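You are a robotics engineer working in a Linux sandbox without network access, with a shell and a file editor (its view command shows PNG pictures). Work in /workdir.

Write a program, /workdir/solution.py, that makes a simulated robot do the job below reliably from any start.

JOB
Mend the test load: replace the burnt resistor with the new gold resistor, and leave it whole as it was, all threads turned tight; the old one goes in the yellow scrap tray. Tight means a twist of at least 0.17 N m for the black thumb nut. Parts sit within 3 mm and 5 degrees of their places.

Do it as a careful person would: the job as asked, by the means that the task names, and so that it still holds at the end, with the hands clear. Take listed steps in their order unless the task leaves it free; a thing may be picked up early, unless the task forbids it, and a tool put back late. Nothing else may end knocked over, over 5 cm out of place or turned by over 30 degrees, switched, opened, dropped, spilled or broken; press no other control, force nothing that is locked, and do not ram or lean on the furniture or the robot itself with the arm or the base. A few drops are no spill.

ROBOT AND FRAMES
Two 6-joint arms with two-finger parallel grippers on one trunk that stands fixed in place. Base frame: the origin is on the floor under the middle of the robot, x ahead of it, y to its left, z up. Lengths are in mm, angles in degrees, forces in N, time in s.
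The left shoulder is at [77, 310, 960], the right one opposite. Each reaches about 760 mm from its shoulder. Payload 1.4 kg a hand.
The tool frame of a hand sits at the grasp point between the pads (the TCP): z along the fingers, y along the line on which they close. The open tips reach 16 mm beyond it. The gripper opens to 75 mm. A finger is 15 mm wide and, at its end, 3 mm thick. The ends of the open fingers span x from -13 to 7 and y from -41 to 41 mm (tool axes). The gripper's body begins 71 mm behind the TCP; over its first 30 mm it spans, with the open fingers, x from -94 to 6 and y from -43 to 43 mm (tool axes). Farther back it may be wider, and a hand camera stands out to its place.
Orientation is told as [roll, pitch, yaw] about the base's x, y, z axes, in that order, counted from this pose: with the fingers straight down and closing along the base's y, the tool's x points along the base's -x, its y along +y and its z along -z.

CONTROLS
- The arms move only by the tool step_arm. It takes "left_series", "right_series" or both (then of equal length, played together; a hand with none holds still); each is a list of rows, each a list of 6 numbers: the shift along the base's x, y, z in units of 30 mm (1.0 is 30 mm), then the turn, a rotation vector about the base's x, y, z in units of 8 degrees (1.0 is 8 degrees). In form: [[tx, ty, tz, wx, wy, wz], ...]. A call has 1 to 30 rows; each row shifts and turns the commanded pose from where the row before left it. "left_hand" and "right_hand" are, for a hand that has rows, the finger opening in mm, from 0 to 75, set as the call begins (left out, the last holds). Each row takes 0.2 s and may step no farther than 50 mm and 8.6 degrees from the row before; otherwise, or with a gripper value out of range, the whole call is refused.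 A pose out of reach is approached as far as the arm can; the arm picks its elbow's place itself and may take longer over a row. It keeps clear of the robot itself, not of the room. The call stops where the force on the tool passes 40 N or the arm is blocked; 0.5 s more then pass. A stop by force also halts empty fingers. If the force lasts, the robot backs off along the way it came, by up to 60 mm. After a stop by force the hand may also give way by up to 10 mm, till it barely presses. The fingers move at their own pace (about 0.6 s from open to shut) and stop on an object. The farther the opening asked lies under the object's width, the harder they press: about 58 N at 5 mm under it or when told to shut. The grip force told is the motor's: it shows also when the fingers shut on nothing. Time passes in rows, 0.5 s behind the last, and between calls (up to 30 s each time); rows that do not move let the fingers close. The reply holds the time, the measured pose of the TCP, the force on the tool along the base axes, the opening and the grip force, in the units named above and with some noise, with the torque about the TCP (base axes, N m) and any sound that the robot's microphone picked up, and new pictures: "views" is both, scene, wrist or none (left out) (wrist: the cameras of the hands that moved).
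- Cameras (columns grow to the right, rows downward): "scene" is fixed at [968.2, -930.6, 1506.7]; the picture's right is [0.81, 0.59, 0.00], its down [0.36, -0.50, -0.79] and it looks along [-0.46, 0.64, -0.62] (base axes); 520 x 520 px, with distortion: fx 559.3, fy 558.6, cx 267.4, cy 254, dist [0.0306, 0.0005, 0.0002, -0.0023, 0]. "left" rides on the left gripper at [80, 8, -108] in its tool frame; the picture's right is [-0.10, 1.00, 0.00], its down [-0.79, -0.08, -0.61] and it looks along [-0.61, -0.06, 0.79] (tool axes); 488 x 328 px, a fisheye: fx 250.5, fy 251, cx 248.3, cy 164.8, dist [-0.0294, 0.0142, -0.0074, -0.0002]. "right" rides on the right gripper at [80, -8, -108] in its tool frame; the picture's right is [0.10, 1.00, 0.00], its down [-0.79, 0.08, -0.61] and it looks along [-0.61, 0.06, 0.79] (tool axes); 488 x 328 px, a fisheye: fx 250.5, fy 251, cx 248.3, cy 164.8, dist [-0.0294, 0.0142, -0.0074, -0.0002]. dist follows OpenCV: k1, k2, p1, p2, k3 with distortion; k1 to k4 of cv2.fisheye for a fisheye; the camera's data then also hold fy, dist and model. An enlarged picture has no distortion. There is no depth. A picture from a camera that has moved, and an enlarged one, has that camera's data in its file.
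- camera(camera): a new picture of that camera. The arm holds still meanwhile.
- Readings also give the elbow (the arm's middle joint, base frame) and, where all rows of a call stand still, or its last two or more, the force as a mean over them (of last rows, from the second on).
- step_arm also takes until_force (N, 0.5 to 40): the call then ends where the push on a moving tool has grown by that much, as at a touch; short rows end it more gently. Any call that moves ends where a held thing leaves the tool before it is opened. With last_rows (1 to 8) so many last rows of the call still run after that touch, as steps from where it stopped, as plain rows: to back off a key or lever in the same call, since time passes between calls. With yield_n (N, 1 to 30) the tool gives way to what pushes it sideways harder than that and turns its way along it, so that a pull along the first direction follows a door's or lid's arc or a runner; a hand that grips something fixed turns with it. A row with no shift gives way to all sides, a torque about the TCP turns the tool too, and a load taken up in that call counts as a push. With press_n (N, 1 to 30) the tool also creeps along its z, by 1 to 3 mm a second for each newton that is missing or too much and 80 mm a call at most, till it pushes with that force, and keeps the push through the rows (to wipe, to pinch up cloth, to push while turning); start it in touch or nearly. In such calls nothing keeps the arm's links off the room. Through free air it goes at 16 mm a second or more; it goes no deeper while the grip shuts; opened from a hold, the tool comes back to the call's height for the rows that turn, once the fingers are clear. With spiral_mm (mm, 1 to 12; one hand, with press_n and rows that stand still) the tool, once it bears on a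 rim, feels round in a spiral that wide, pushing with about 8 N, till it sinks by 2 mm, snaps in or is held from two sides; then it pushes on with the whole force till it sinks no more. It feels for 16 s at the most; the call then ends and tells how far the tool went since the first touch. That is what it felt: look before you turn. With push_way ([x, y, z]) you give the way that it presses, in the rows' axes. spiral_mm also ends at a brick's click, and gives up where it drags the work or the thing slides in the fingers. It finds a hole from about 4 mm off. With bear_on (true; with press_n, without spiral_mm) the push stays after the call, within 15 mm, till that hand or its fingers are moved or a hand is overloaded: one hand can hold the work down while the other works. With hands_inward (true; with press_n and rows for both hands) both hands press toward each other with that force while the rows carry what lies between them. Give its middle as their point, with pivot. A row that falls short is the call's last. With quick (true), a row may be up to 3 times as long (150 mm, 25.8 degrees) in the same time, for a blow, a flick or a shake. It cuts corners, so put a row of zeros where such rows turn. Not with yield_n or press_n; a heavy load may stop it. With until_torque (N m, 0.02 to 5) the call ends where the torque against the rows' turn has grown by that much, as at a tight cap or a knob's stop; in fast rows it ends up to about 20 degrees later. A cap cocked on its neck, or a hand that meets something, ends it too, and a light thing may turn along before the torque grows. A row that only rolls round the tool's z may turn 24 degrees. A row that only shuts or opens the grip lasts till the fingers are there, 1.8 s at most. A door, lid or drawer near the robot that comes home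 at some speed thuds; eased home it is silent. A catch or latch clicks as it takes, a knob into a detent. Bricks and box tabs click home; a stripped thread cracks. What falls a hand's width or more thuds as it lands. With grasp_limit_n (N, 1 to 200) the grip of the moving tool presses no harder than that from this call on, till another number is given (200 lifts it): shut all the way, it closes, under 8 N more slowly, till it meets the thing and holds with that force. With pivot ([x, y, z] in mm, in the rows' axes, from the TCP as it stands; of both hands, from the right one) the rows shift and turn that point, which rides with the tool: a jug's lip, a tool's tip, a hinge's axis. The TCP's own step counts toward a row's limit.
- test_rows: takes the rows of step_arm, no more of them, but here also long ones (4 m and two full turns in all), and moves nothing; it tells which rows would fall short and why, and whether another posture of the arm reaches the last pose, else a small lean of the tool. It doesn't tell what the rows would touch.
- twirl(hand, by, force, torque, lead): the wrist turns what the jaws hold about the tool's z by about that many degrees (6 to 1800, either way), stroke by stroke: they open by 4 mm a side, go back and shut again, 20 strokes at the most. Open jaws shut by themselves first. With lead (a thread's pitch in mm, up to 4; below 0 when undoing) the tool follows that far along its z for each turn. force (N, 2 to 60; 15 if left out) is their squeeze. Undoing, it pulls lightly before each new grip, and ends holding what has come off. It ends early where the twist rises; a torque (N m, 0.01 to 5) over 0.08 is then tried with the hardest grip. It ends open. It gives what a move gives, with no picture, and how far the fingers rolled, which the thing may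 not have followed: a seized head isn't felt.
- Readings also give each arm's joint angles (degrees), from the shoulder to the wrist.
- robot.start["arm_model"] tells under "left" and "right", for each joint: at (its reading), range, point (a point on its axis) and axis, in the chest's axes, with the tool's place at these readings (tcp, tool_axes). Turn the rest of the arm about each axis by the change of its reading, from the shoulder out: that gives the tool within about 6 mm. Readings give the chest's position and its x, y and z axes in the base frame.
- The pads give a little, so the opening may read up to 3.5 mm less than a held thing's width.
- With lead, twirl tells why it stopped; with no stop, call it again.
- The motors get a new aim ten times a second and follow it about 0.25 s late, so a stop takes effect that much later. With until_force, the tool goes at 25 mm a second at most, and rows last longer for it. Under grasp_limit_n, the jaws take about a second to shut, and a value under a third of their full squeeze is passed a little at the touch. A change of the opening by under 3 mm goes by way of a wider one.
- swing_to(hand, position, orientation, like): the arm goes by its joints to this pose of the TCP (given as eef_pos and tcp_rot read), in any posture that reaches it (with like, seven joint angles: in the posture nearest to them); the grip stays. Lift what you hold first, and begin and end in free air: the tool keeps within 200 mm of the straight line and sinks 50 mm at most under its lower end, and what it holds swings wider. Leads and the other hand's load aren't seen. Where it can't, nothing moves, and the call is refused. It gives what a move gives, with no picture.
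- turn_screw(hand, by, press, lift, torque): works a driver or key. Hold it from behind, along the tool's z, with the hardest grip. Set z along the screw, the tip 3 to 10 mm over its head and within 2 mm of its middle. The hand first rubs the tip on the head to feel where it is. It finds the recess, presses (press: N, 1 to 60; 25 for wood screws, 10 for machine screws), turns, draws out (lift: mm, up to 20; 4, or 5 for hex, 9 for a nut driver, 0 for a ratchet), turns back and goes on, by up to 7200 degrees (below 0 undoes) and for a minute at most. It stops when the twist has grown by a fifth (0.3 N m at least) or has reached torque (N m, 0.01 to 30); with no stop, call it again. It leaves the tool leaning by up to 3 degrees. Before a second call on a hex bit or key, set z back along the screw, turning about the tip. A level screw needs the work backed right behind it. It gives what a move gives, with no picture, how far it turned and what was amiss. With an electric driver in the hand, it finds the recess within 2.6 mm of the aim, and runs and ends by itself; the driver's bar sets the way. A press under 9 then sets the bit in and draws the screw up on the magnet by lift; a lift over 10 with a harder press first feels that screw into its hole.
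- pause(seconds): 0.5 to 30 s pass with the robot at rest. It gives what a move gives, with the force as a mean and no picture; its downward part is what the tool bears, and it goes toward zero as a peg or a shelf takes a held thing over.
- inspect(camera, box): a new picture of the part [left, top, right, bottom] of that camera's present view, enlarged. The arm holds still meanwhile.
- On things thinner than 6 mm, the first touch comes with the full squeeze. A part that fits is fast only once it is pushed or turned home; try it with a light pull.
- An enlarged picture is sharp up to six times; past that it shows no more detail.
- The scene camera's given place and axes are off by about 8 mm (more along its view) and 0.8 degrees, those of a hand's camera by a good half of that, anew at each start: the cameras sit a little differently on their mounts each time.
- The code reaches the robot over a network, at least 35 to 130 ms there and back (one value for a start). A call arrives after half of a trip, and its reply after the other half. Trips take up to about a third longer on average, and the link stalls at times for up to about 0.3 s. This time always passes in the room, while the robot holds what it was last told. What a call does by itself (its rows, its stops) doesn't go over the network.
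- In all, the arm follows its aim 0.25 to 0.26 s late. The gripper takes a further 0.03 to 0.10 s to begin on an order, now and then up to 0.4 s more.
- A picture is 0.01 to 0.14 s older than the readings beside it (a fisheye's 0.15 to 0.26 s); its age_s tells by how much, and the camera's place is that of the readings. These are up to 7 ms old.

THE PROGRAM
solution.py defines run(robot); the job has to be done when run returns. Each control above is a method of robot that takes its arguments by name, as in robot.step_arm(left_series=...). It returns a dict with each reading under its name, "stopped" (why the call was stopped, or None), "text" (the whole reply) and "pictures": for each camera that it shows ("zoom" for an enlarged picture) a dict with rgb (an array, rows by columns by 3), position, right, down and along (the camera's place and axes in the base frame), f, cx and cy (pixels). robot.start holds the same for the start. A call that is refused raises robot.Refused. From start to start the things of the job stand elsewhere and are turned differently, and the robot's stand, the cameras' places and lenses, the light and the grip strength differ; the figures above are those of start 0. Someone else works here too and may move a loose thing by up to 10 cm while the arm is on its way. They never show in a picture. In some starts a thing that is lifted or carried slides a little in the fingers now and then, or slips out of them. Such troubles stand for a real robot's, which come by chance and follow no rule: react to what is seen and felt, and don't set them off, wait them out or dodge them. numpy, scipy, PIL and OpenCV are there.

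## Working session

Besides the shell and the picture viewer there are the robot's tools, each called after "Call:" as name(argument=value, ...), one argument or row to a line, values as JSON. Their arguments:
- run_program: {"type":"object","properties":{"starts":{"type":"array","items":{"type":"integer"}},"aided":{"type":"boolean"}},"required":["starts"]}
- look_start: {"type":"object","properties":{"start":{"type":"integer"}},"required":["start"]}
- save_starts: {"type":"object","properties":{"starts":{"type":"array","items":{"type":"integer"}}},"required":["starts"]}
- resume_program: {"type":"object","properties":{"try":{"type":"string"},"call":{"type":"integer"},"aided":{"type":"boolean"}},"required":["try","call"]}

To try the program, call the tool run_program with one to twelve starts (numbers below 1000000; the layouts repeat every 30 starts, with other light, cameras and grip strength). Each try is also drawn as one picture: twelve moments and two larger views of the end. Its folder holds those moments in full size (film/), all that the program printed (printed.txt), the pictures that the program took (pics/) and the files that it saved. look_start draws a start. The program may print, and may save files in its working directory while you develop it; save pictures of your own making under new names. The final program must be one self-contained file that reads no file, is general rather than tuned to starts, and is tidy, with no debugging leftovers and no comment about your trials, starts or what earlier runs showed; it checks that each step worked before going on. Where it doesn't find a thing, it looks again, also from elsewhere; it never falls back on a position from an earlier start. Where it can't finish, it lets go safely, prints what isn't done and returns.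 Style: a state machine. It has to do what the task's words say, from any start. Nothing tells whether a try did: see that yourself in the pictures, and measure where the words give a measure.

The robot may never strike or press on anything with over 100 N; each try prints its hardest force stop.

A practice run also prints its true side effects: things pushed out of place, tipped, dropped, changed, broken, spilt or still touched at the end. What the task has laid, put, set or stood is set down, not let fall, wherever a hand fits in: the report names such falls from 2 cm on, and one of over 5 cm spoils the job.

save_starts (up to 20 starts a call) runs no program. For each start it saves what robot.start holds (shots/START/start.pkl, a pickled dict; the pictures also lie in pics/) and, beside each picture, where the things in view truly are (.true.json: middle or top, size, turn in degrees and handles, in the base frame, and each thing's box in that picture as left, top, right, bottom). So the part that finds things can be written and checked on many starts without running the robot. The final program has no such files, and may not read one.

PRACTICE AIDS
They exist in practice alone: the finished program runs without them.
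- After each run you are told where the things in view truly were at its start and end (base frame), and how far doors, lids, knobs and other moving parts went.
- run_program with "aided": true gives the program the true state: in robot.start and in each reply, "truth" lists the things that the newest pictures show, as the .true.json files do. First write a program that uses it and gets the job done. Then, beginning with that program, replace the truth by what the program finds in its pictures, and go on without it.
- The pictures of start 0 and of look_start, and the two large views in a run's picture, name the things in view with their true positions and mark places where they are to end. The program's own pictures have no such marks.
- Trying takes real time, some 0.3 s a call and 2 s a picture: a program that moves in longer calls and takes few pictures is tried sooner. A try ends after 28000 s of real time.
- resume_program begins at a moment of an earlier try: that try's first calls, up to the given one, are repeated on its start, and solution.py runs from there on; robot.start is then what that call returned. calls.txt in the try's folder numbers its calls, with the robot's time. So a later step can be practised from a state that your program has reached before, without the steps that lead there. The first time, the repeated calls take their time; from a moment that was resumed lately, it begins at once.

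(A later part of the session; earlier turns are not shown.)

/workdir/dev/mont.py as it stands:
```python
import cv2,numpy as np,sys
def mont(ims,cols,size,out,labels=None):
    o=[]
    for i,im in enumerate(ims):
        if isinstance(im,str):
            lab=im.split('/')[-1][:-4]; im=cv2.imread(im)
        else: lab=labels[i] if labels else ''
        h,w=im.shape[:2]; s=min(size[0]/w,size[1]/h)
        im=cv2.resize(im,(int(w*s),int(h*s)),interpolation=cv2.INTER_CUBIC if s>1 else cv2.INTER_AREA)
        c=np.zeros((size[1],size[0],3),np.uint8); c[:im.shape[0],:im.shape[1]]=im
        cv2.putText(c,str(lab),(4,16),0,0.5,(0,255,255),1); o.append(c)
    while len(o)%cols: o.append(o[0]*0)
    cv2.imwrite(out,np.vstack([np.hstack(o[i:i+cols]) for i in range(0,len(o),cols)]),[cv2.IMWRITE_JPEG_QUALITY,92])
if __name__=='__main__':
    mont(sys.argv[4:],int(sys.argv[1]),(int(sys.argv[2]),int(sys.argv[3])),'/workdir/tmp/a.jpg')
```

```bash
cd /workdir && cat src/d_view.py src/e_chain.py
```

```text
# ------------------------------------------------------------------ pictures

Fit = namedtuple("Fit", "pose support count information")


def camera_pose(picture):
    left, _, right = np.linalg.svd(np.array([picture["right"], picture["down"], picture["along"]], float).T)
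    return pose(picture["position"], left @ right)


class View:
    """A picture of the hand camera, with the poses of camera and tool in the work frame."""

    def __init__(self, picture, joints, width):
        self.image = np.asarray(picture["rgb"], np.float32)
        self.focal = np.array([picture["f"], picture.get("fy", picture["f"])], float)
        self.centre = np.array([picture["cx"], picture["cy"]], float)
        self.fisheye = np.asarray(picture["dist"], float) if picture.get("model") == "fisheye" else None
        self.reading, self.joints, self.hand = camera_pose(picture), joints, hand_shape(width)
        self.camera = self.tool = None

    @property
    def eye(self):
        return self.camera[:3, 3]

    def bent(self, angle):
        return np.polyval(np.r_[self.fisheye[::-1], 1], angle * angle)

    def project(self, points):
        local = (np.atleast_2d(points) - self.eye) @ self.camera[:3, :3]
        if self.fisheye is None:
            return local[:, :2] / np.maximum(local[:, 2:], 1e-3) * self.focal + self.centre
        radius = np.hypot(local[:, 0], local[:, 1]) + 1e-9
        angle = np.minimum(np.arctan2(radius, local[:, 2]), 1.45)
        return local[:, :2] * (angle * self.bent(angle) / radius)[:, None] * self.focal + self.centre

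    def on_plane(self, pixels, z):
        """Where the rays through these pixels meet the level z."""
        plane = (np.atleast_2d(pixels) - self.centre) / self.focal
        if self.fisheye is not None:
            angle = radius = np.hypot(*plane.T) + 1e-9
            for _ in range(6):
                angle = radius / self.bent(angle)
            plane = plane * (np.tan(np.minimum(angle, 1.5)) / radius)[:, None]
        rays = np.c_[plane, np.ones(len(plane))] @ self.camera[:3, :3].T
        return self.eye + rays * ((z - self.eye[2]) / np.minimum(rays[:, 2], -1e-3))[:, None]

    def sees(self, points, others=(), grow=1.0):
        """Tells for each point whether it is in the picture and hidden by neither the hand nor the others."""
        pixels = self.project(points)
        seen = (pixels > 3).all(1) & (pixels < np.array(self.image.shape[1::-1]) - 4).all(1)
        if self.fisheye is not None:
            seen &= np.hypot(*((pixels - self.centre) / self.focal).T) < 1.0
        for shape, place in [(self.hand, self.tool), *others]:
            back = inverse(place)
            seen &= ~shape.hides(apply(back, self.eye), apply(back, points), grow)
        return seen

    def colours(self, pixels):
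        grid = np.asarray(pixels, np.float32).reshape(len(pixels), -1, 2)
        found = cv2.remap(self.image, grid, None, cv2.INTER_CUBIC, borderMode=cv2.BORDER_REPLICATE)
        return found.reshape(*np.shape(pixels)[:-1], 3)

    def scale(self, point):
        """Pixels to the mm at this point."""
        return self.focal[0] / length(point - self.eye)

    def expected(self, rows, place):
        """Where the edge samples fall in the picture, and their outward normals there."""
        points = apply(place, rows[:, :3])
        pixels = self.project(points)
        way = self.project(points + .2 * rows[:, 3:6] @ place[:3, :3].T) - pixels
        out = self.project(points + .2 * rows[:, 6:9] @ place[:3, :3].T) - pixels
        normals = np.c_[-way[:, 1], way[:, 0]] / (np.hypot(*way.T)[:, None] + 1e-12)
        return pixels, normals * np.where((normals * out).sum(1) < 0, -1, 1)[:, None]

    def edges_near(self, pixels, normals, tints, reach):
        """Finds along each normal the place where the tint drops most."""
        span = max(2, round(reach / 5), round(self.focal[0] / 500))
        offsets = np.arange(-2 * round(reach) - span - 1, 2 * round(reach) + span + 2) / 2
        lines = pixels[:, None] + offsets[:, None] * normals[:, None]
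        aside = np.c_[-normals[:, 1], normals[:, 0]][:, None] * span / 2
        profile = (sum(self.colours(lines + k * aside) for k in (-1, 0, 1)) * tints[:, None]).sum(2) / 3
        drops, offsets = profile[:, :-2 * span] - profile[:, 2 * span:], offsets[span:-span]
        peaks = (drops[:, 1:-1] >= drops[:, :-2]) & (drops[:, 1:-1] >= drops[:, 2:])
        best = 1 + np.argmax(drops[:, 1:-1] * peaks * np.exp(-.5 * (offsets[1:-1] / reach) ** 2), 1)
        before, at, after = (drops[np.arange(len(best)), best + k] for k in (-1, 0, 1))
        fine = np.clip(.25 * (before - after) / np.minimum(before - 2 * at + after, -1e-6), -.5, .5)
        return pixels + (offsets[best] + fine)[:, None] * normals, (at > 3) & (at >= before) & (at >= after)

    def best_shift(self, rows, place, radius):
        """Shifts a pose across the line of sight to where its edges match the picture best."""
        pixels, normals = self.expected(rows, place)
        scale = self.scale(place[:3, 3])
        stride = max(1.0, radius * scale / 16)
        smooth = cv2.GaussianBlur(self.image, (0, 0), stride)
        steps = np.arange(-radius * scale, radius * scale + .1, stride)
        shifts = np.stack(np.meshgrid(steps, steps), -1).reshape(-1, 2)
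        spots = pixels[:, None] + shifts
        inner, outer = (cv2.remap(smooth, (spots + k * stride * normals[:, None]).astype(np.float32), None,
                                  cv2.INTER_LINEAR, borderMode=cv2.BORDER_REPLICATE) for k in (-1, 1))
        drops = ((inner - outer) * rows[:, None, 9:]).sum(2)
        score = np.tanh(drops / max(np.percentile(drops, 95), 4)).mean(0)
        shift = shifts[np.argmax(score * (1 - .15 * (shifts ** 2).sum(1) / (radius * scale) ** 2))]
        middle = apply(place, rows[:, :3].mean(0))
        rate = (self.project(middle + np.eye(3)) - self.project(middle)).T
        return pose(np.linalg.pinv(rate) @ shift) @ place

    def fit(self, shape, guess, spread, others=(), search=0.0, reach=3.0):
        """Fits a shape's edges to the picture. spread: how far guess may be off, in its three shifts and turns."""
        prior, place = np.diag(1 / np.square(spread)), guess
        scale = self.scale(guess[:3, 3])
        finest = max(1.5, .35 * scale)
        reaches = np.geomspace(max(reach * scale, finest), finest, 5 if reach < 5 else 8)
        for stage, window in enumerate([0] * (search > 0) + [*reaches, finest]):
            rows = shape.edges(apply(inverse(place), self.eye), bool(window <= max(2.5 * scale, finest + .01)))
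            rows = rows[self.sees(apply(place, rows[:, :3]), others)]
            visible = len(rows)
            if visible < 8:
                return Fit(guess, 0.0, 0, np.zeros((6, 6)))
            if window == 0:
                place = self.best_shift(rows, place, search)
                continue
            pixels, normals = self.expected(rows, place)
            found, good = self.edges_near(pixels, normals, rows[:, 9:], window)
            rows, found, normals = rows[good], found[good], normals[good]
            if len(rows) < 6:
                return Fit(guess, 0.0, 0, np.zeros((6, 6)))
            for _ in range(4):
                points = apply(place, rows[:, :3])
                errors = ((self.project(points) - found) * normals).sum(1)
                rates = np.stack([((self.project(points + .01 * axis) - found) * normals).sum(1) - errors
                                  for axis in np.eye(3)], 1) / .01
                slopes = np.c_[rates, np.radians(np.cross(points - place[:3, 3], rates))]
                weights = 1 / (1 + (3 * errors / window) ** 2) ** 2 / (window / 3) ** 2
                information = slopes.T @ (slopes * weights[:, None])
                pull = slopes.T @ (weights * errors) + prior @ difference(guess, place)
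                place = moved(place, -np.linalg.solve(information + prior, pull))
        count = int((np.abs(errors) < finest / 2).sum())
        return Fit(place, count / visible, count, information)


# ------------------------------------------------------------------ the arm's geometry

GRIP_POINT = np.array([-2.0, 0.0, 11.0])    # the middle of the pads' ends, in the tool frame
MOVING_JOINTS = [0, 1, 3, 4, 5, 6]


def read_pose(reply, side):
    roll, pitch, yaw = reply[side + "_tcp_rot"]
    return pose(reply[side + "_eef_pos"], rot([0, 0, yaw]) @ rot([0, pitch, 0]) @ rot([roll, 0, 0]) @ FINGERS_DOWN)


def hand_at(point, yaw, lean, roll=0.0):
    """The tool pose with the pads' ends at a point; lean tips the wrist back, toward the camera's side."""
    turn = rot([0, 0, yaw]) @ rot([0, -lean, 0]) @ rot([roll, 0, 0]) @ FINGERS_DOWN
    return pose(point - turn @ GRIP_POINT, turn)


def hand_angles(tool):
    """Yaw, lean and roll of a tool pose."""
    turn = tool[:3, :3] @ FINGERS_DOWN
    return np.degrees([np.arctan2(turn[1, 0], turn[0, 0]), np.arcsin(turn[2, 0]), np.arctan2(turn[2, 1], turn[2, 2])])


class Chain:
    """An arm's joints as the motors read them, in the base frame."""

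    def __init__(self, start, side):
        model = {key: np.array(value, float) for key, value in start["arm_model"][side].items()}
        chest = pose(start["chest position"], np.array(start["chest axes"], float).T)
        self.zero, self.limits = model["at"][MOVING_JOINTS], model["range"][MOVING_JOINTS]
        self.points = apply(chest, model["point"][MOVING_JOINTS])
        self.axes = model["axis"][MOVING_JOINTS] @ chest[:3, :3].T
        self.axes /= np.linalg.norm(self.axes, axis=1)[:, None]
        self.tool = read_pose(start, side)

    def links(self, joints):
        result = [np.eye(4)]
        for point, axis, angle in zip(self.points, self.axes, joints - self.zero):
            result.append(result[-1] @ about(point, axis * angle))
        return result

    def solve(self, target):
        """The joint angles that reach a pose, and how many degrees they keep from their limits (below 0: none do)."""
        joints = self.zero.copy()
        joints[0] += self.bearing(self.tool) - self.bearing(target)
        joints[5] += wrap(heading(self.tool) - heading(target) + self.bearing(target) - self.bearing(self.tool))
        for _ in range(25):
            links = np.array(self.links(joints))
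            tool = links[-1] @ self.tool
            error = difference(tool, target)
            if length(error) < .05:
                joints[5] = wrap(joints[5])
                return joints, min((joints - self.limits[:, 0]).min(), (self.limits[:, 1] - joints).min(),
                                   self.limits[2, 1] - 22 - joints[2], joints[2] - self.limits[2, 0] - 22)
            axes = np.einsum("nij,nj->ni", links[:-1, :3, :3], self.axes)
            points = np.einsum("nij,nj->ni", links[:-1, :3, :3], self.points) + links[:-1, :3, 3]
            slopes = np.c_[np.radians(np.cross(axes, tool[:3, 3] - points)), axes].T
            step = np.linalg.solve(slopes.T @ slopes + 1e-4 * np.eye(6), slopes.T @ error)
            joints += step / max(1, np.abs(step).max() / 20)
        return joints, -90.0

    def bearing(self, p):
        x, y = p[:2, 3] - self.points[0, :2]
        return np.degrees(np.arctan2(y, x))


class Calibration:
    """Tells where hand and camera truly are, from the readings. It learns from pictures of known things.

    Its 18 numbers are the offsets of the six joints, of the arm's base and of the camera's mount.
    """

    def __init__(self, start, side):
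        self.chain = Chain(start, side)
        self.nominal_mount = inverse(self.chain.tool) @ camera_pose(start["pictures"][side])
        self.origin = np.eye(4)
        self.mean = np.zeros(18)
        self.spread = np.repeat([3.0, 25.0, 2.5, 4.0, 0.5], [6, 3, 3, 3, 3])
        self.numbers = np.zeros(18)
        self.sightings = []

    def mount(self, numbers=None):
        numbers = self.numbers if numbers is None else numbers
        return about(GRIP_POINT, numbers[15:]) @ pose(numbers[12:15]) @ self.nominal_mount

    def bend(self, joints, numbers=None):
        """What turns a pose as read at these joint angles into the true one in the work frame."""
        numbers = self.numbers if numbers is None else numbers
        base = self.origin @ pose(numbers[6:9]) @ about(self.chain.points[0], numbers[9:12])
        return base @ self.chain.links(joints + numbers[:6])[-1] @ inverse(self.chain.links(joints)[-1])

    def place(self, view):
        view.tool = self.bend(view.joints) @ view.reading @ inverse(self.nominal_mount)
        view.camera = view.tool @ self.mount()
        return view

    def reading_for(self, target):
        """The reading at which the tool truly has this pose, and the joints' margin there."""
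        reading = inverse(self.bend(self.chain.zero)) @ target
        for _ in range(3):
            joints, margin = self.chain.solve(reading)
            reading = inverse(self.bend(joints)) @ target
        return reading, margin

    def learn(self, view, fit, place):
        """Takes in that the thing of this fit truly has the given pose."""
        noise = np.diag(np.repeat([0.7, 0.2], 3) ** 2) + 4 * np.linalg.inv(fit.information + 1e-4 * np.eye(6))
        self.sightings.append((view.joints, view.reading @ inverse(self.nominal_mount),
                               inverse(view.camera) @ fit.pose, place, np.linalg.inv(np.linalg.cholesky(noise))))
        self.update()
        self.place(view)

    def update(self):
        def errors(numbers):
            mount = self.mount(numbers)
            return np.concatenate([(numbers - self.mean) / self.spread] + [
                weight @ difference(place, self.bend(joints, numbers) @ tool @ mount @ seen)
                for joints, tool, seen, place, weight in self.sightings])

        def slopes(numbers):
            here = errors(numbers)
            return np.stack([errors(numbers + step) - here for step in .05 * np.eye(18)], 1) / .05

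        self.numbers = least_squares(errors, self.numbers, slopes, loss="soft_l1", f_scale=2, max_nfev=6).x
```

```bash
cd /workdir && cat src/f_arm.py dev/s1.py dev/dbg.py dev/lib.py
```

```text
# ------------------------------------------------------------------ moving and looking

class Arm:
    """One arm with its gripper and camera. Poses are in the work frame."""

    def __init__(self, robot, side):
        self.robot, self.side = robot, side
        self.calibration = Calibration(robot.start, side)
        self.note(robot.start)
        self.aim = self.reading

    def note(self, reply):
        side = self.side
        self.reading, self.stopped = read_pose(reply, side), reply["stopped"]
        self.joints = np.array(reply[side + "_joint angles"], float)[MOVING_JOINTS]
        self.width, self.squeeze = reply[side + "_width"], reply[side + "_grip_force"]
        self.force, self.moment = np.array(reply[side + "_wrist_force"]), np.array(reply[side + "_moment"])

    @property
    def tool(self):
        return self.calibration.bend(self.joints) @ self.reading

    @property
    def point(self):
        return apply(self.tool, GRIP_POINT)

    def bearing(self, point):
        """The direction from the arm's base to a point."""
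        x, y = (point - apply(self.calibration.origin, self.calibration.chain.points[0]))[:2]
        return np.degrees(np.arctan2(y, x))

    def margin(self, target):
        return self.calibration.reading_for(target)[1]

    def play(self, path, opening=None, wait=0, onward=False, **options):
        """Runs through poses, one a row, after some rows at rest. Tells whether it got through.

        The rows begin where the hand is read, or, with onward, at the last aim, so that no error adds up.
        """
        aims = [self.aim if onward else self.reading] + [self.calibration.reading_for(p)[0] for p in path]
        rows = [[0.0] * 6] * wait + [(difference(a, b) / np.repeat([30, 8], 3)).tolist() for a, b in zip(aims, aims[1:])]
        if opening is not None:
            options[self.side + "_hand"] = float(opening)
        for first in range(0, len(rows), 30):
            self.note(self.robot.step_arm(**{self.side + "_series": rows[first:first + 30]}, **options))
            if self.stopped:
                self.aim = self.reading
                return False
        self.aim = aims[-1]
        return True

    def path(self, start, end, step, turn):
        """Poses from start to end, in steps of so many mm and degrees; the wrist turns the way that it can."""
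        ends = []
        for tool in (start, end):
            point, angles = apply(tool, GRIP_POINT), hand_angles(tool)
            angles[0] = self.bearing(point) + wrap(angles[0] - self.bearing(point))
            ends.append(np.r_[point, angles])
        change = ends[1] - ends[0]
        count = int(max(length(change[:3]) / step, np.abs(change[3:]).sum() / turn)) + 1
        return [hand_at(p[:3], *p[3:]) for p in np.linspace(*ends, count + 1)[1:]]

    def go(self, *targets, step=35.0, turn=7.5, onward=False, **options):
        start = self.calibration.bend(self.joints) @ self.aim if onward else self.tool
        stops = [start, *targets]
        return self.play([p for a, b in zip(stops, stops[1:]) for p in self.path(a, b, step, turn)],
                         onward=onward, **options)

    def settle(self, target, tolerance=0.6):
        """Moves the last millimetres, till the hand is read at the target."""
        for _ in range(3):
            error = difference(self.tool, target)
            if length(error[:3]) < tolerance and length(error[3:]) < tolerance:
                return
            self.go(target, step=5)

    def grip(self, force):
        self.play([], 0, wait=6, onward=True, grasp_limit_n=force)

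    def open(self, width):
        self.play([], width, wait=3, onward=True)

    def view(self, picture):
        return self.calibration.place(View(picture, self.joints, self.width))

    def look(self):
        """The camera's whole picture."""
        return self.view(self.robot.camera(camera=self.side)["pictures"][self.side])

    def look_closely(self, points, border=8):
        """An enlarged picture of what lies around these points."""
        blind = self.view(self.robot.start["pictures"][self.side])
        blind.camera = self.tool @ self.calibration.mount()
        pixels, size = blind.project(points), np.array(blind.image.shape[1::-1])
        half = np.minimum(np.maximum(np.ptp(pixels, axis=0) / 2 + border, 36), size / 2)
        middle = np.clip((pixels.min(0) + pixels.max(0)) / 2, half, size - half)
        box = [int(value) for value in np.r_[middle - half, middle + half]]
        return self.view(self.robot.inspect(camera=self.side, box=box)["pictures"]["zoom"])


def red_mask(image):
    r, g, b = cv2.GaussianBlur(image, (0, 0), .8).transpose(2, 0, 1)
    return (r > 1.7 * g) & (r > 1.7 * b) & (r > 50)

class Job:
    def __init__(s, robot):
        s.robot=robot; s.arm=Arm(robot,'left')
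        s.cover=flat(0,0,COVER_SEAT); s.nuts={1:flat(0,STUD_Y,NUT_SEAT),-1:flat(0,-STUD_Y,NUT_SEAT)}
    def make_room(s):
        o=Arm(s.robot,'right')
        if o.point[1]>-200: o.go(pose([230,-300,o.tool[2,3]],FINGERS_DOWN))
    def find_case(s):
        a=s.arm; h=a.point[2]; spot=np.array([330,150,h])
        for k in range(5):
            a.go(hand_at(spot,0,6),opening=0); v=a.look()
            n,lab,stats,_=cv2.connectedComponentsWithStats(cv2.morphologyEx(red_mask(v.image).astype(np.uint8),cv2.MORPH_CLOSE,np.ones((3,3))))
            px=np.argwhere(lab==1+np.argmax(stats[1:,4]))[:,::-1]
            c,size,ang=cv2.minAreaRect(v.on_plane(px,v.eye[2]-300)[:,:2].astype(np.float32))
            g=flat(*(v.eye+(np.r_[c,v.eye[2]-300]-v.eye)*176/max(size)),wrap(ang+(90 if size[0]>size[1] else 0),180))
            f=v.fit(COVER,g,[20,20,30,6,6,6],reach=12); f=v.fit(COVER,f.pose,[20,20,30,6,6,6],search=10,reach=3)
            if f.support>.85 and f.count>250: break
            spot=np.r_[g[:2,3]+[-30,40],h]
        cal=a.calibration
        cal.origin=inverse(flat(*(f.pose[:3,3]-COVER_SEAT*UP),heading(f.pose)))
        old=v.camera; cal.place(v); f=f._replace(pose=v.camera@inverse(old)@f.pose)
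        cal.learn(v,f,s.cover)
    def sight(s,search=8,learn=True):
        a=s.arm; v=a.look()
        f=v.fit(COVER,s.cover,[6,6,6,2,2,2],[(NUT,p) for p in s.nuts.values()],search=search,reach=4)
        if f.support>.75 and f.count>100:
            cam=v.camera; a.calibration.learn(v,f,s.cover); f=f._replace(pose=v.camera@inverse(cam)@f.pose)
            say('learnt; left',difference(s.cover,f.pose))
        return v,f
    def fingers(s):
        a=s.arm; cal=a.calibration
        p=np.array([-45,165,60.]); a.go(hand_at(p+[0,0,50],-15,5),hand_at(p,-15,5),opening=60)
        F=fingertip_shape(60); v=a.look_closely(apply(a.tool,F.corners),20)
        v.camera=cal.nominal_mount; v.tool=np.eye(4); v.hand=Shape([])
        f=max([v.fit(F,pose(d*np.array([-.52,0,.86])),[8,8,8,.4,.4,.4],search=14) for d in(-18,-12,-6,0,6,12,18)],key=lambda f:f.count)
        cal.mean[12:15]=GRIP_POINT-apply(f.pose,GRIP_POINT); cal.spread[12:15]=.1; cal.numbers[12:15]=cal.mean[12:15]; cal.update(); say('mount',cal.mean[12:15],f.support)
    def stroke(s,point):
        a=s.arm; b=a.bearing(point); best=None
        for lean in (20,24,28,32,36):
            ends=[]
            for sg in(-1,1):
                k=0
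                while k<100 and a.margin(hand_at(point,b+sg*(k+10),lean))>7: k+=10
                ends.append(sg*k)
            if best is None or min(ends[1]-ends[0],180)>best[2]-best[1]+10:
                ex=max(ends[1]-ends[0]-180,0)/2; best=(lean,b+ends[0]+ex,b+ends[1]-ex)
        say('stroke',best); return best
    def see_nut(s,k):
        a=s.arm; v,f=s.sight(4); g=f.pose@inverse(s.cover)@s.nuts[k]
        z=a.look_closely(apply(g,NUT.corners),10); z.camera,z.tool=v.camera,v.tool
        n=z.fit(NUT,g,[2,2,3,.1,.1,.1],search=4,reach=2)
        say('nut rel cover',(s.cover@inverse(f.pose)@n.pose)[:3,3],'grip rel nut',apply(v.tool,GRIP_POINT)-n.pose[:3,3],[t['centre'] for t in true('black thumb nut')])
        return v,f,n
    def unscrew(s,k):
        a=s.arm; P=s.nuts[k][:3,3]+10.5*UP; lean,lo,hi=s.stroke(P); yaws=[hi,(lo+hi)/2,lo]
        a.go(hand_at(P+45*UP,yaws[1],lean),opening=44); s.sight(10)
        a.go(hand_at(P+30*UP,yaws[0],lean)); s.sight(10)
        seen=[]
        for y in yaws:
            a.go(hand_at(P+10*UP,y,lean)); v,f,n=s.see_nut(k); seen.append((v,inverse(v.camera)@n.pose,inverse(v.camera)@f.pose@inverse(s.cover)@s.nuts[k]))
        C=np.array([np.r_[(a.calibration.place(v).camera@r)[:2,3],(v.camera@c)[2,3]] for v,r,c in seen]); say('centres',C.ravel())
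        poly=np.polyfit(yaws,C,2); n=int(np.ceil((hi-lo)/22)); span=hi-lo
        def at(y,h): return hand_at(np.array([y*y,y,1])@poly+(10.5+h)*UP,y,lean)
        a.go(at(lo,0),step=5); a.settle(at(lo,0)); s.see_nut(k); a.aim=a.calibration.reading_for(at(lo,0))[0]
        turned=0; i=0
        while True:
            h=min(turned/360,6); h2=min((turned+span)/360,6)
            a.play([at(y,z) for y,z in np.linspace([lo,h],[hi,h2],n+1)[1:]],0,wait=5,onward=True,quick=True,grasp_limit_n=40 if i<1 else 16)
            turned+=span; i+=1; say('turned',turned,'w',a.width,a.squeeze,'F',a.force,a.moment,'err',difference(at(hi,h2),a.tool))
            if turned>=6.2*360: break
            a.play([at(y,h2) for y in np.linspace(hi,lo,n+1)[1:]],40,wait=2,onward=True,quick=True)
            s.nuts[k][2,3]=NUT_SEAT+h2
            if i in(1,4,8,11): s.see_nut(k)
        a.go(at(hi,30),step=5,onward=True); say('lifted',a.width,[t['centre'] for t in true('black thumb nut')])
        def held():
            g=flat(*(a.point-10.5*UP)); z=a.look_closely(apply(g,NUT.corners),10); f=z.fit(NUT,g,[2,2,3,1,1,1],search=4,reach=2); say('in hand',f.pose[:3,3]-a.point); return f
        held()
        spot=np.array([-50,130+(40 if k<0 else 0)+20,BOARD_TOP+10.5]); y=a.bearing(spot)
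        a.go(hand_at(P+35*UP,yaws[1],lean)); held(); a.go(hand_at(spot+80*UP,y,lean)); v=a.look(); v.fit(BOARD,np.eye(4),[5,5,5,2,2,2],[(CASE,np.eye(4)),(COVER,s.cover)],search=6)
        a.go(hand_at(spot+10*UP,y,lean)); held(); v=a.look(); v.fit(BOARD,np.eye(4),[5,5,5,2,2,2],[(CASE,np.eye(4)),(COVER,s.cover)],search=6)
        for j in range(6):
            a.go(hand_at(spot+(8-2*j)*UP,y,lean),step=2,onward=True); say('down',8-2*j,a.point-spot,a.force)
        a.open(40); s.nuts[k]=flat(*(spot-10.5*UP)); held(); a.go(hand_at(spot+90*UP,y,lean))
    def tour(s,poses):
        a=s.arm
        for p,y,l in poses:
            a.go(hand_at(np.array(p,float),y,l)); a.look(); a.look_closely(CASE.corners,5)
    def run(s):
        a=s.arm
        s.make_room(); s.find_case()
        for p,y,l in [([-20,40,170],-10,8),([-10,60,130],-70,15),([-30,-10,130],0,20)]:
            a.go(hand_at(np.array(p,float),y,l)); s.sight(20)
        s.fingers(); a.go(raised(a.tool,70)); s.sight(10)
        s.unscrew(1); s.unscrew(-1); say('cal',a.calibration.numbers)
        # cover
        H=np.array([0,0,68.]); a.go(hand_at(H+40*UP,0,22),opening=72); s.sight(); a.go(hand_at(H,0,22),step=8); a.settle(hand_at(H,0,22)); s.sight(); a.look_closely(apply(s.cover,COVER.solids[1].corners),10)
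        a.grip(40); say('cover',a.width); s.cover=s.cover.copy(); rel=inverse(a.tool)@s.cover
        for h in (5,15,50):
            a.go(hand_at(H+h*UP,0,22),step=5,onward=True); v=a.look(); f=v.fit(COVER,a.tool@rel,[3,3,3,3,3,3],search=4); a.look_closely(CASE.corners,5); say('cover',a.width,a.force)
        spot=np.array([-70,380,16.]); a.go(hand_at(spot+100*UP,0,22)); a.look(); a.go(hand_at(spot+10*UP,0,22)); v=a.look(); f=v.fit(COVER,a.tool@rel,[3,3,3,3,3,3],search=4)
        for j in range(7):
            a.go(hand_at(spot+(8-2*j)*UP,0,22),step=2,onward=True); say('down',8-2*j,a.point-spot,a.force)
        a.open(72); a.go(raised(a.tool,100))
        s.tour([([-20,40,170],-10,8),([0,0,110],0,20),([0,0,110],-45,20),([0,0,110],-90,25)])
        H=np.array([0,0,45.]); a.go(hand_at(H+30*UP,-90,25),opening=56); a.look(); a.go(hand_at(H,-90,25),step=8); a.settle(hand_at(H,-90,25)); a.look(); a.look_closely(CASE.corners,5)
        a.grip(40); say('sink',a.width)
        for h in (8,20,30,50):
            a.go(hand_at(H+h*UP,-90,25),step=5,onward=True); a.look(); a.look_closely(np.array([[-25,50,36],[25,50,36],[-25,90,52+h],[25,90,52+h]]),5); say('sink',a.width,a.force)
        spot=np.array([15,380,9.]); a.go(hand_at(spot+100*UP,-90,15)); a.look(); a.go(hand_at(spot+10*UP,-90,25)); a.look()
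        for j in range(7):
            a.go(hand_at(spot+(8-2*j)*UP,-90,25),step=2,onward=True); say('down',8-2*j,a.point-spot,a.force)
        a.open(56); a.look(); a.go(raised(a.tool,100)); a.look()
        s.tour([([-20,40,170],-10,8),([0,0,110],0,10),([0,0,110],-45,20),([0,0,110],-90,25),([0,0,70],0,22)])
        H=np.array([0,0,31.]); a.go(hand_at(H+25*UP,0,22),opening=32); a.look(); a.look_closely(apply(flat(0,0,16),RESISTOR.corners),25)
        a.go(hand_at(H,0,22),step=5); a.look_closely(apply(flat(0,0,16),RESISTOR.corners),25); a.grip(25); say('burnt',a.width)
        a.go(hand_at(H+60*UP,0,22),step=8,onward=True); a.look(); a.look_closely(apply(flat(0,0,76),RESISTOR.corners),25)
        s.tour([([20,0,130],0,10),([20,0,130],-60,20)])
def run(robot): Job(robot).run()
# ---- dev-only logging
import pickle as _pk, time as _tm
DBG={'views':[],'calls':[],'fits':[]}
class _Spy:
    def __init__(s,r): s._r=r; s.n=0; s.last=r.start
    def __getattr__(s,k):
        a=getattr(s._r,k)
        if not callable(a) or k=='Refused': return a
        def f(**kw):
            r=a(**kw); s.n+=1; s.last=r
            if 'truth' in r: DBG['truth']=r['truth']
            DBG['n']=s.n; DBG['clock']=r.get('clock',DBG.get('clock'))
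            DBG['calls'].append((k,kw,{a:b for a,b in r.items() if a!='pictures'}))
            if r.get('stopped'): say('STOP',r['stopped'][:150])
            for l in r.get('text','').split('\n'):
                if 'sound' in l or 'heard' in l: say('SOUND',l[:120])
            return r
        return f
_log=open('log.txt','w')
def say(*a):
    np.set_printoptions(precision=2,suppress=True,linewidth=200)
    print(f"[{DBG.get('n',0)} {DBG.get('clock',0)}]",*[round(float(x),2) if isinstance(x,(float,np.floating)) else x for x in a],file=_log,flush=True)
_view=Arm.view
def _v(self,picture):
    v=_view(self,picture)
    if picture is not self.robot.start['pictures'][self.side]:
        v.n=DBG.get('n',0)
        DBG['views'].append(dict(n=v.n,joints=v.joints,width=self.width,camera=v.camera,tool=v.tool,numbers=self.calibration.numbers.copy(),origin=self.calibration.origin.copy(),truth=DBG.get('truth')))
    return v
Arm.view=_v
_fit=View.fit
def _f(self,shape,guess,*a,**k):
    r=_fit(self,shape,guess,*a,**k)
    name=[n for n,s in globals().items() if s is shape and n.isupper()]; name=name[0] if name else '?'
    DBG['fits'].append((getattr(self,'n',0),name,guess,r.pose,r.support,r.count,self.camera.copy()))
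    say('  fit',name,r.pose[:3,3],rotvec(r.pose),'d',difference(guess,r.pose)[:3],'sup',r.support,r.count)
    return r
View.fit=_f
def true(name): return [t for t in DBG.get('truth',[]) if t['name']==name]
_run=run
def run(robot):
    try: _run(_Spy(robot))
    except Exception:
        import traceback; t=traceback.format_exc(); say(t); print('CRASH',t[-300:])
    finally: _pk.dump(DBG,open('dbg.pkl','wb'))
import glob,json,pickle,os,sys,time
sys.path[:0]=['/workdir/dev','/workdir']
from mont import mont
for f in sorted(glob.glob('/workdir/src/[a-y]_*.py')): exec(compile(open(f).read(),f,'exec'))
np.set_printoptions(precision=2,suppress=True,linewidth=200)
def loadpic(f):
    f=f[:-4] if f.endswith('.png') else f
    d=json.load(open(f+'.json')); d['rgb']=cv2.imread(f+'.png')[:,:,::-1].copy(); return d
def overlay(v,items,k=1,others=(),gain=1.):
    im=cv2.resize(np.clip(255*(v.image[:,:,::-1]/255)**(1/gain),0,255).astype(np.uint8),None,fx=k,fy=k,interpolation=cv2.INTER_CUBIC)
    for j,(shape,place) in enumerate(items):
        rows=shape.edges(apply(inverse(place),v.eye)); P=apply(place,rows[:,:3]); ok=v.sees(P,others)
        for u,o in zip(v.project(P),ok):
            if o: cv2.circle(im,tuple(np.round(((u+.5)*k-.5)*16).astype(int)),12,[(0,255,0),(255,0,255),(255,255,0),(0,128,255)][j%4],-1,cv2.LINE_AA,4)
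    return im
class Run:
    def __init__(s,d):
        s.d='/workdir/runs/'+d; s.D=pickle.load(open(s.d+'/dbg.pkl','rb')); s.views={v['n']:v for v in s.D['views']}
        num=lambda f:int(os.path.basename(f).split('_')[0])
        fs=sorted([f for f in glob.glob(s.d+'/pics/*.png') if num(f)>0],key=num); s.files=dict(zip(sorted(s.views)[::-1],fs[::-1]))
        s.start=int(d.split('start')[1])
    def view(s,n):
        m=s.views[n]; v=View(loadpic(s.files[n]),m['joints'],m['width']); v.camera=m['camera']; v.tool=m['tool']; v.truth=m['truth']; v.n=n; return v
    def fits(s,n=None,name=None): return [f for f in s.D['fits'] if (n is None or f[0]==n) and (name is None or f[1]==name)]
    def over(s,n,k=1,gain=1.):
        v=s.view(n); fs=s.fits(n)
        if fs: v.tool=fs[-1][6]@inverse(v.camera)@v.tool; v.camera=fs[-1][6]
        return overlay(v,[(globals()[f[1]],f[3]) for f in fs if f[1] in globals()],k,gain=gain)
    def calls(s,a,b):
        for i,(k,kw,r) in enumerate(s.D['calls'][a-1:b],a):
            if 'left_eef_pos' in r: print(i,k,len(kw.get('left_series',[])),(np.sum(kw.get('left_series',[[0]*6]),0)*np.repeat([30,8],3)).round(1),r['left_eef_pos'],r['left_tcp_rot'],np.array(r['left_joint angles'])[MOVING_JOINTS].round(0),r['left_wrist_force'],r['left_width'],(r['stopped'] or '')[:40])
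```

View /workdir/start0/pics/000_scene.png

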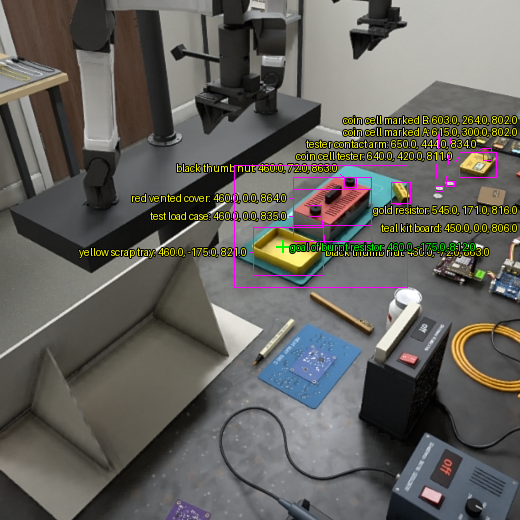

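```bash
cd /workdir && cat dev/an14.py dev/an12.py dev/mont.py tab.py; cat runs/011_start4/log.txt | grep -v "  fit" | tail -70; ls runs
```

```text
import sys; sys.path.insert(0,'/workdir/dev')
from lib import *
def sym(a,b,out,tint,step=3,trim=0,mx=(1,-1),my=(1,-1)):
    return np.vstack([edge(np.multiply(a,m),np.multiply(b,m),np.multiply(out,m),tint,step,trim) for m in [(i,j,1) for i in mx for j in my]])
def groups(p,burnt):
    G={}
    G['end_o']=sym((0,p['end_o'],52),(44,p['end_o'],52),(0,1,0),LIGHT); G['end_i']=sym((0,p['end_i'],52),(44,p['end_i'],52),(0,-1,0),LIGHT)
    G['end_x']=sym((p['end_x'],85.5,52),(p['end_x'],87.5,52),(1,0,0),LIGHT,1)
    G['fr_o']=sym((p['fr_o'],0,p['zf']),(p['fr_o'],82,p['zf']),(1,0,0),LIGHT,4); G['fr_i']=sym((p['fr_i'],0,p['zf']),(p['fr_i'],82,p['zf']),(-1,0,0),LIGHT,4)
    G['ry_o']=sym((0,p['ry_o'],p['zr']),(27,p['ry_o'],p['zr']),(0,1,0),LIGHT); G['ry_i']=sym((0,p['ry_i'],p['zr']),(27,p['ry_i'],p['zr']),(0,-1,0),LIGHT)
    G['rx_o']=sym((p['rx_o'],0,p['zr']),(p['rx_o'],9,p['zr']),(1,0,0),LIGHT,1.5); G['rx_i']=sym((p['rx_i'],0,p['zr']),(p['rx_i'],9,p['zr']),(-1,0,0),LIGHT,1.5)
    G['lab_y']=np.vstack([sym((0,42+s*p['lab_y'],p['zt']),(24,42+s*p['lab_y'],p['zt']),(0,s,0),LIGHT) for s in(-1,1)])
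    G['lab_x']=sym((p['lab_x'],36,p['zt']),(p['lab_x'],48,p['zt']),(1,0,0),LIGHT,2)
    G['top_y']=np.vstack([sym((0,42+s*p['top_y'],p['zt']),(26,42+s*p['top_y'],p['zt']),(0,s,0),GOLD) for s in(-1,1)])
    G['top_x']=sym((p['top_x'],35,p['zt']),(p['top_x'],49,p['zt']),(1,0,0),GOLD,2)
    return G
p=dict(end_o=88,end_i=85,end_x=46,fr_o=46,fr_i=43,zf=35,ry_o=11.1,ry_i=9.6,rx_o=30.1,rx_i=28.6,zr=21,lab_y=7.3,lab_x=25.5,zt=36,top_y=9,top_x=28)
def solids(p,burnt):
    return [Prism(rectangle(0,s*86.5,92,3),8,52) for s in(-1,1)]+[Prism(rectangle(s*44.5,0,3,170),8,p['zf']) for s in(-1,1)]+[Prism(rectangle(0,y,56,18),16,36) for y in((-42,0,42) if burnt else (-42,42))]
V=[]
for d,ns in [('011_start4',[(236,1),(239,1),(242,1),(245,1),(248,1),(251,1),(260,0),(263,0),(257,0)]),('011_start14',[(231,1),(234,1),(237,1),(240,1),(243,1),(255,0),(258,0),(252,0)])]:
    R=Run(d)
    for n,b in ns: v=R.view(n); V.append([v,b,np.eye(4)])
for it in range(5):
    data=[]
    for e in V:
        v,b,T=e; G=groups(p,b); S=Shape(solids(p,b),list(G.values()))
        oth=[(RESISTOR,flat(*(apply(v.tool,GRIP_POINT)-15*UP),hand_angles(v.tool)[0]))] if not b else []
        f=v.fit(S,T,[3,3,3,1,1,1],oth,search=5 if it==0 else 0,reach=1.5); e[2]=T=f.pose
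        rows=np.vstack(list(G.values())); gid=np.concatenate([[i]*len(g) for i,g in enumerate(G.values())]); eye=apply(inverse(T),v.eye)
        ok=~S.hides(eye,rows[:,:3],-.6)&v.sees(apply(T,rows[:,:3]),oth)
        ok&=~((gid>=11)&(((eye-rows[:,:3])*rows[:,6:9]).sum(1)>0))
        px,nr=v.expected(rows,T); q,g=v.edges_near(px,nr,rows[:,9:],max(2,(1.2 if it<2 else .7)*v.scale(T[:3,3]+30*UP))); data.append((ok&g,q,nr,gid,ok))
        if it==4: print(v.n,difference(np.eye(4),T),round(f.support,2))
    keys=list(p); x0=np.array([p[k] for k in keys])
    def res(x):
        pp=dict(zip(keys,x)); rows=np.vstack(list(groups(pp,0).values())); o=[]
        for i,((v,b,T),(ok,q,nr,gid,_)) in enumerate(zip(V,data)):
            TT=moved(T,x[len(keys)+6*i:][:6]); o.append((((v.project(apply(TT,rows[:,:3]))-q)*nr).sum(1)/v.scale(30*UP))[ok])
        return np.concatenate(o)
    x=np.r_[x0,np.zeros(6*len(V))]
    for k in range(2):
        e=res(x); Jm=np.stack([res(x+.02*u)-e for u in np.eye(len(x))],1)/.02; w=1/(1+(e/.25)**2)**2/.04
        pr=np.full(len(x),.1); pr[[0,1]]=3000 ; pr[keys.index('zt')]=3000
        c=np.zeros(len(x)); c[0]=c[1]=1
        Hh=Jm.T@(Jm*w[:,None])+np.diag(np.where(np.arange(len(x))<2,0,pr))+1e5*np.outer(c,c)
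        x=x-np.linalg.solve(Hh,Jm.T@(w*e)+1e5*c*(x[0]+x[1]-173))
    p=dict(zip(keys,x[:len(keys)].round(2).tolist()))
    for i,e_ in enumerate(V): e_[2]=moved(e_[2],x[len(keys)+6*i:][:6])
print(p); e=res(x); gid=np.concatenate([d[3][d[0]] for d in data]); tot=np.concatenate([d[3][d[4]] for d in data])
for i,k in enumerate(groups(p,0)): print(k,(gid==i).sum(),(tot==i).sum(),np.percentile(abs(e[gid==i]),[50,80]))
pickle.dump([(v.n,T) for v,b,T in V],open('tmp/casefits.pkl','wb'))
mont([overlay(v,[(Shape(solids(p,b),list(groups(p,b).values())),T)],2) for v,b,T in [V[i] for i in(1,2,6,15)]],2,(780,780),'tmp/a.jpg')
import sys; sys.path.insert(0,'/workdir/dev')
from lib import *
np.set_printoptions(precision=1)
for d,last in [('011_start28',81),('011_start4',160),('011_start14',160)]:
    R=Run(d); st=pickle.load(open(f'shots/{R.start}/start.pkl','rb')); cal=Calibration(st,'left'); ch=cal.chain
    S=[]
    for n,name,g,p,sup,cnt,cam in R.fits(name='COVER'):
        if 4<n<=last and sup>.75 and cnt>150:
            v=R.view(n); S.append((n,v.joints,v.reading@inverse(cal.nominal_mount),inverse(cam)@p))
    m=R.views[max(R.views)]; org=m['origin']; tip=m['numbers'][12:15]
    def tau(q):
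        L=np.array(ch.links(q)); ax=np.einsum("nij,nj->ni",L[:-1,:3,:3],ch.axes); pt=np.einsum("nij,nj->ni",L[:-1,:3,:3],ch.points)+L[:-1,:3,3]
        com=apply(L[-1]@ch.tool,[-25,0,-110]); return np.einsum('ni,ni->n',np.cross(com-pt,-UP),ax)
    TA=[tau(s[1]) for s in S]
    print(d,len(S))
    for mode in ['flange']:
        def res(x):
            o=[]; B=org@pose(x[6:9])@about(ch.points[0],x[9:12]); M=pose(x[18:21]*('flange' in mode))@about(GRIP_POINT,x[15:18])@pose(tip)@cal.nominal_mount
            for (n,q,T,seen),t in zip(S,TA):
                dq=x[:6]+x[21:27]*t/np.array([1,400,300,100,50,50])*('sag' in mode)+x[27:33]*np.tanh(t/5)*('play' in mode)
                L=np.eye(4)
                for j in range(6):
                    L=L@about(ch.points[j],ch.axes[j]*(q[j]+dq[j]-ch.zero[j]))
                    if 'links' in mode and j<5: L=L@pose(x[33+3*j:36+3*j])
                e=difference(flat(0,0,52),B@L@inverse(ch.links(q)[-1])@T@M@seen); o.append(e*[1,1,1,3,3,3])
            return np.array(o)
        sig=np.r_[[3]*6,[25]*3,[2.5]*3,[1]*3,[.5]*3,[3]*3,[1]*6,[.5]*6,[1.5]*15]
        x=np.zeros(48)
        for it in range(5):
            e=res(x).ravel(); Jm=np.stack([res(x+.05*u).ravel()-e for u in np.eye(48)],1)/.05; w=1/.49/np.sqrt(1+(e/1.5)**2)
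            x=x-np.linalg.solve(Jm.T@(Jm*w[:,None])+np.diag(1/sig**2),Jm.T@(w*e)+x/sig**2)
        e=res(x)
        print([(s[0],k.round(1).tolist()) for s,k in zip(S,e) if abs(k[:3]).max()>2])
import cv2,numpy as np,sys
def mont(ims,cols,size,out,labels=None):
    o=[]
    for i,im in enumerate(ims):
        if isinstance(im,str):
            lab=im.split('/')[-1][:-4]; im=cv2.imread(im)
        else: lab=labels[i] if labels else ''
        h,w=im.shape[:2]; s=min(size[0]/w,size[1]/h)
        im=cv2.resize(im,(int(w*s),int(h*s)),interpolation=cv2.INTER_CUBIC if s>1 else cv2.INTER_AREA)
        c=np.zeros((size[1],size[0],3),np.uint8); c[:im.shape[0],:im.shape[1]]=im
        cv2.putText(c,str(lab),(4,16),0,0.5,(0,255,255),1); o.append(c)
    while len(o)%cols: o.append(o[0]*0)
    cv2.imwrite(out,np.vstack([np.hstack(o[i:i+cols]) for i in range(0,len(o),cols)]),[cv2.IMWRITE_JPEG_QUALITY,92])
if __name__=='__main__':
    mont(sys.argv[4:],int(sys.argv[1]),(int(sys.argv[2]),int(sys.argv[3])),'/workdir/tmp/a.jpg')
import json,pickle,sys
import numpy as np
def truth(s):
    out={}
    for c in ['scene','left','right']:
        for t in json.load(open(f'shots/{s}/pics/000_{c}.true.json'))['things']:
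            k=(t['name'],tuple(t.get('centre',t.get('top',[]))))
            out.setdefault(k,dict(t,seen=[]))
            if 'box' in t: out[k]['seen'].append(c)
    return list(out.values())
if __name__=='__main__':
  for s in range(30):
    T=truth(s)
    st=pickle.load(open(f'shots/{s}/start.pkl','rb'))
    cov=[t for t in T if t['name']=='red vented cover']
    c=np.array(cov[0]['centre']) if cov else None
    g=[t for t in T if t['name']=='gold resistor' and t['centre'][2]!=826]
    b=[t for t in T if t['name']=='burnt resistor']
    y=[t for t in T if t['name']=='yellow scrap tray']
    print(s,'cov',c,cov[0]['yaw'],''.join(x[0] for x in cov[0]['seen']),'| new',[(t['centre'],t['yaw'],t['tilt'],''.join(x[0] for x in t['seen'])) for t in g],'| b',[t['centre'][1]-c[1] for t in b],'| tray',[(t['centre'][:2],t['yaw']) for t in y],'| L',np.round(st['left_eef_pos']),'R',np.round(st['right_eef_pos']),np.round(st['right_tcp_rot']),'cam',np.round(st['pictures']['scene']['position']))
[88 155.1] nut rel cover [  1.72 -70.95  55.51] grip rel nut [-1.62 -4.15 17.43] [[455.0, 298.0, 815.0], [510.0, 78.0, 863.0]]
[90 158.3] learnt; left [ 1.09  0.05  0.73 -0.46  0.1   0.19]
[91 158.3] nut rel cover [  1.09 -72.22  53.69] grip rel nut [-1.89  2.09 21.54] [[455.0, 298.0, 815.0], [510.0, 78.0, 863.0]]
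[93 161.8] learnt; left [-0.81 -0.24 -0.63 -0.31  0.12 -0.08]
[94 161.8] nut rel cover [  0.72 -73.64  55.76] grip rel nut [-0.9   2.64 20.2 ] [[455.0, 298.0, 815.0], [510.0, 78.0, 863.0]]
[94 161.8] centres [  1.89 -70.21  54.88   2.56 -71.93  56.35  -0.19 -73.86  54.76]
[99 165.9] learnt; left [-0.91 -1.73 -0.11 -0.1   0.03  0.07]
[100 165.9] nut rel cover [  0.3  -72.01  55.61] grip rel nut [ 0.29 -0.18  9.66] [[455.0, 298.0, 815.0], [510.0, 78.0, 863.0]]
[101 170.3] turned 150.0 w 23.2 33.4 F [-8.4  5.   0.6] [-0.22 -0.23 -0.04] err [-0.57 -0.34 -0.   -0.06  1.38 -0.03]
[103 173.7] learnt; left [ 1.71 -0.04 -0.02  0.02  0.16 -0.59]
[104 173.7] nut rel cover [ -0.73 -71.3   56.23] grip rel nut [ 1.27 -4.02  9.37] [[455.0, 298.0, 815.0], [510.0, 78.0, 863.0]]
[105 179.1] turned 300.0 w 22.8 12.4 F [ 2.8 -1.8  2.9] [-0.14  0.05 -0.06] err [ 1.02  0.96 -0.11  0.22  0.5  -0.2 ]
[107 186.6] turned 450.0 w 24.1 11.8 F [-7.4  5.1  1. ] [-0.07  0.04 -0.07] err [ 0.9   1.   -0.82  0.23  0.37 -0.13]
[109 193.7] turned 600.0 w 24.2 15.5 F [-7.1  5.6  0. ] [-0.07  0.   -0.06] err [-0.89 -0.82 -0.94 -0.27  1.   -0.41]
[111 196.8] learnt; left [ 0.78  1.03 -0.2  -0.1   0.32  0.16]
[112 196.8] nut rel cover [ -0.67 -72.51  57.59] grip rel nut [ 1.33 -2.69  7.85] [[455.0, 298.0, 815.0], [511.0, 78.0, 864.0]]
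[113 201.8] turned 750.0 w 22.9 11.6 F [-7.9  5.2 -1.2] [-0.15 -0.13 -0.02] err [-0.14  0.2  -1.38  0.06  0.89 -0.05]
[115 209.2] turned 900.0 w 24.1 10.3 F [-6.7  3.6 -0.5] [-0.03  0.1  -0.07] err [-0.12 -0.12 -1.26 -0.15  1.09 -0.16]
[117 216.3] turned 1050.0 w 24.5 11.8 F [-8.3  5.3  0.5] [-0.17 -0.05 -0.02] err [-0.76 -0.78 -2.19 -0.36  1.03 -0.13]
[119 223.6] turned 1200.0 w 23.1 14.8 F [-8.4  5.5  0.8] [-0.21 -0.22 -0.06] err [-0.31 -0.43 -2.42 -0.02  1.09 -0.12]
[121 226.6] learnt; left [ 1.25  0.26  0.57 -0.12 -0.17 -0.49]
[122 226.6] nut rel cover [ -0.51 -73.    58.94] grip rel nut [ 2.06 -2.62  6.35] [[455.0, 298.0, 815.0], [511.0, 78.0, 866.0]]
[123 231.3] turned 1350.0 w 24.1 9.8 F [-7.8  5.7 -0.1] [-0.16 -0.05 -0.04] err [ 0.43  0.29 -3.3   0.27  0.8  -0.28]
[125 238.6] turned 1500.0 w 24.3 14.7 F [-2.9  2.1 -3.7] [-0.1   0.08 -0.05] err [-0.81 -0.4  -2.7  -0.35  0.89  0.07]
[127 246.1] turned 1650.0 w 22.9 15.5 F [-9.7  6.2 -1.2] [-0.27 -0.21 -0.05] err [-0.54 -0.41 -3.6  -0.22  1.3  -0.09]
[129 249.5] learnt; left [ 0.79  0.71  0.53 -0.16 -0.14 -1.01]
[130 249.5] nut rel cover [  0.62 -73.08  59.56] grip rel nut [ 2.57 -1.77  7.06] [[455.0, 298.0, 815.0], [511.0, 78.0, 867.0]]
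[131 254.2] turned 1800.0 w 24.3 12.2 F [-6.9  4.4 -1.7] [-0.16 -0.04 -0.06] err [-0.7  -0.32 -3.94 -0.26  0.96 -0.29]
[133 261.7] turned 1950.0 w 24.5 9.2 F [-4.8  2.7 -2.5] [-0.09 -0.01 -0.05] err [-0.62 -0.61 -4.37 -0.27  0.96 -0.09]
[135 268.9] turned 2100.0 w 22.7 16.7 F [ 7.1 -2.6  2.9] [-0.08  0.16 -0.05] err [-0.97 -1.06 -4.39 -0.34  1.31 -0.22]
[137 276.1] turned 2250.0 w 24.1 13.5 F [-6.4  4.6 -1.6] [-0.06  0.04 -0.04] err [ 2.55  0.51 -1.82  0.02  0.4  -0.05]
[138 277.8] lifted 24.1 [[455.0, 298.0, 815.0], [514.0, 79.0, 894.0]]
[139 277.8] in hand [  1.83  -0.95 -10.27]
[141 280.7] in hand [-1.21 -1.16 -5.12]
[145 284.3] in hand [  0.46  -1.92 -10.55]
[147 285.6] down 8 [-0.32  0.58  9.42] [-1.1 -0.2  1.4]
[148 286.6] down 6 [-1.35  0.59  7.44] [ 0.1 -0.7  1.2]
[149 287.6] down 4 [-1.13  1.28  6.45] [-0.2  0.5  1.4]
[150 288.6] down 2 [-1.65  0.98  3.85] [-0.6 -0.7  1.4]
[151 289.6] down 0 [-0.67  0.6   1.99] [-0.4  0.   1.4]
[152 290.6] down -2 [-1.17  0.09 -0.48] [-2.3  0.1  2.4]
[154 292.0] in hand [  0.81  -3.04 -10.55]
[155 293.3] cal [ 0.93  0.54  1.21 -1.68 -1.52  0.75  7.57 25.36 -2.54  0.21 -1.19 -0.63  6.4  -6.07 -1.68 -0.36  0.09 -0.93]
[157 295.1] learnt; left [ 0.91  0.85  0.37  0.02  0.22 -0.18]
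[161 299.2] learnt; left [ 0.61  0.25  0.23 -0.02 -0.27 -0.33]
[163 302.2] cover 55.8
[166 303.2] cover 55.8 [ 1.2 -0.7 -2.7]
[169 304.7] cover 55.8 [-0.1 -0.2 -3. ]
[172 307.1] cover 55.8 [-0.2  0.1 -2.6]
[177 312.5] down 8 [ 2.99 -2.08  6.19] [ 0.7 -0.2  0. ]
[178 313.3] down 6 [ 1.24 -3.32  3.88] [ 1.3  1.7 -0.6]
[179 314.1] down 4 [ 1.23 -2.82  3.19] [0.1 0.  0.5]
[180 314.9] down 2 [ 1.24 -3.05  1.71] [-0.2 -0.3  1.2]
[181 315.7] down 0 [ 1.97 -1.82  0.56] [ 0.2 -0.9  1.6]
[182 316.5] down -2 [ 1.88 -1.4  -0.14] [-0.3 -1.9  3.4]
[183 317.3] down -4 [ 1.77 -0.97 -0.73] [0.1 0.1 9.1]
[206 337.1] sink 35.7
[209 338.1] sink 35.7 [-5.2  0.5 -2. ]
[212 339.5] sink 35.7 [ 7.1 -1.8 -1.4]
[215 340.9] sink 35.7 [ 1.  -0.4 -4. ]
[218 342.7] sink 35.7 [-1.2 -1.1 -2.6]
[223 347.4] down 8 [ -9.47 -89.62  60.37] [-2.7 -1.  -2. ]
[224 348.4] down 6 [ -7.88 -89.5   58.97] [-6.2 -2.  -2.6]
[225 349.5] down 4 [ -7.07 -89.59  56.78] [-8.  -3.4 -2. ]
[226 350.5] down 2 [ -8.68 -90.25  53.47] [ 0.  -0.5 -2.2]
[227 351.5] down 0 [ -7.4  -90.46  53.88] [-7.5 -3.1 -1.8]
[228 352.5] down -2 [ -9.98 -91.3   50.05] [-0.9 -0.1 -1.9]
[229 353.6] down -4 [ -8.52 -90.99  49.37] [-3.9 -1.  -1.7]
[254 375.4] burnt 17.4
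[255 377.6] SOUND heard: pop
003_start1
004_start0
005_start2
006_start2
007_start2
008_start2
009_start1
009_start10
009_start13
009_start5
010_start14
010_start28
010_start4
011_start14
011_start28
011_start4
```

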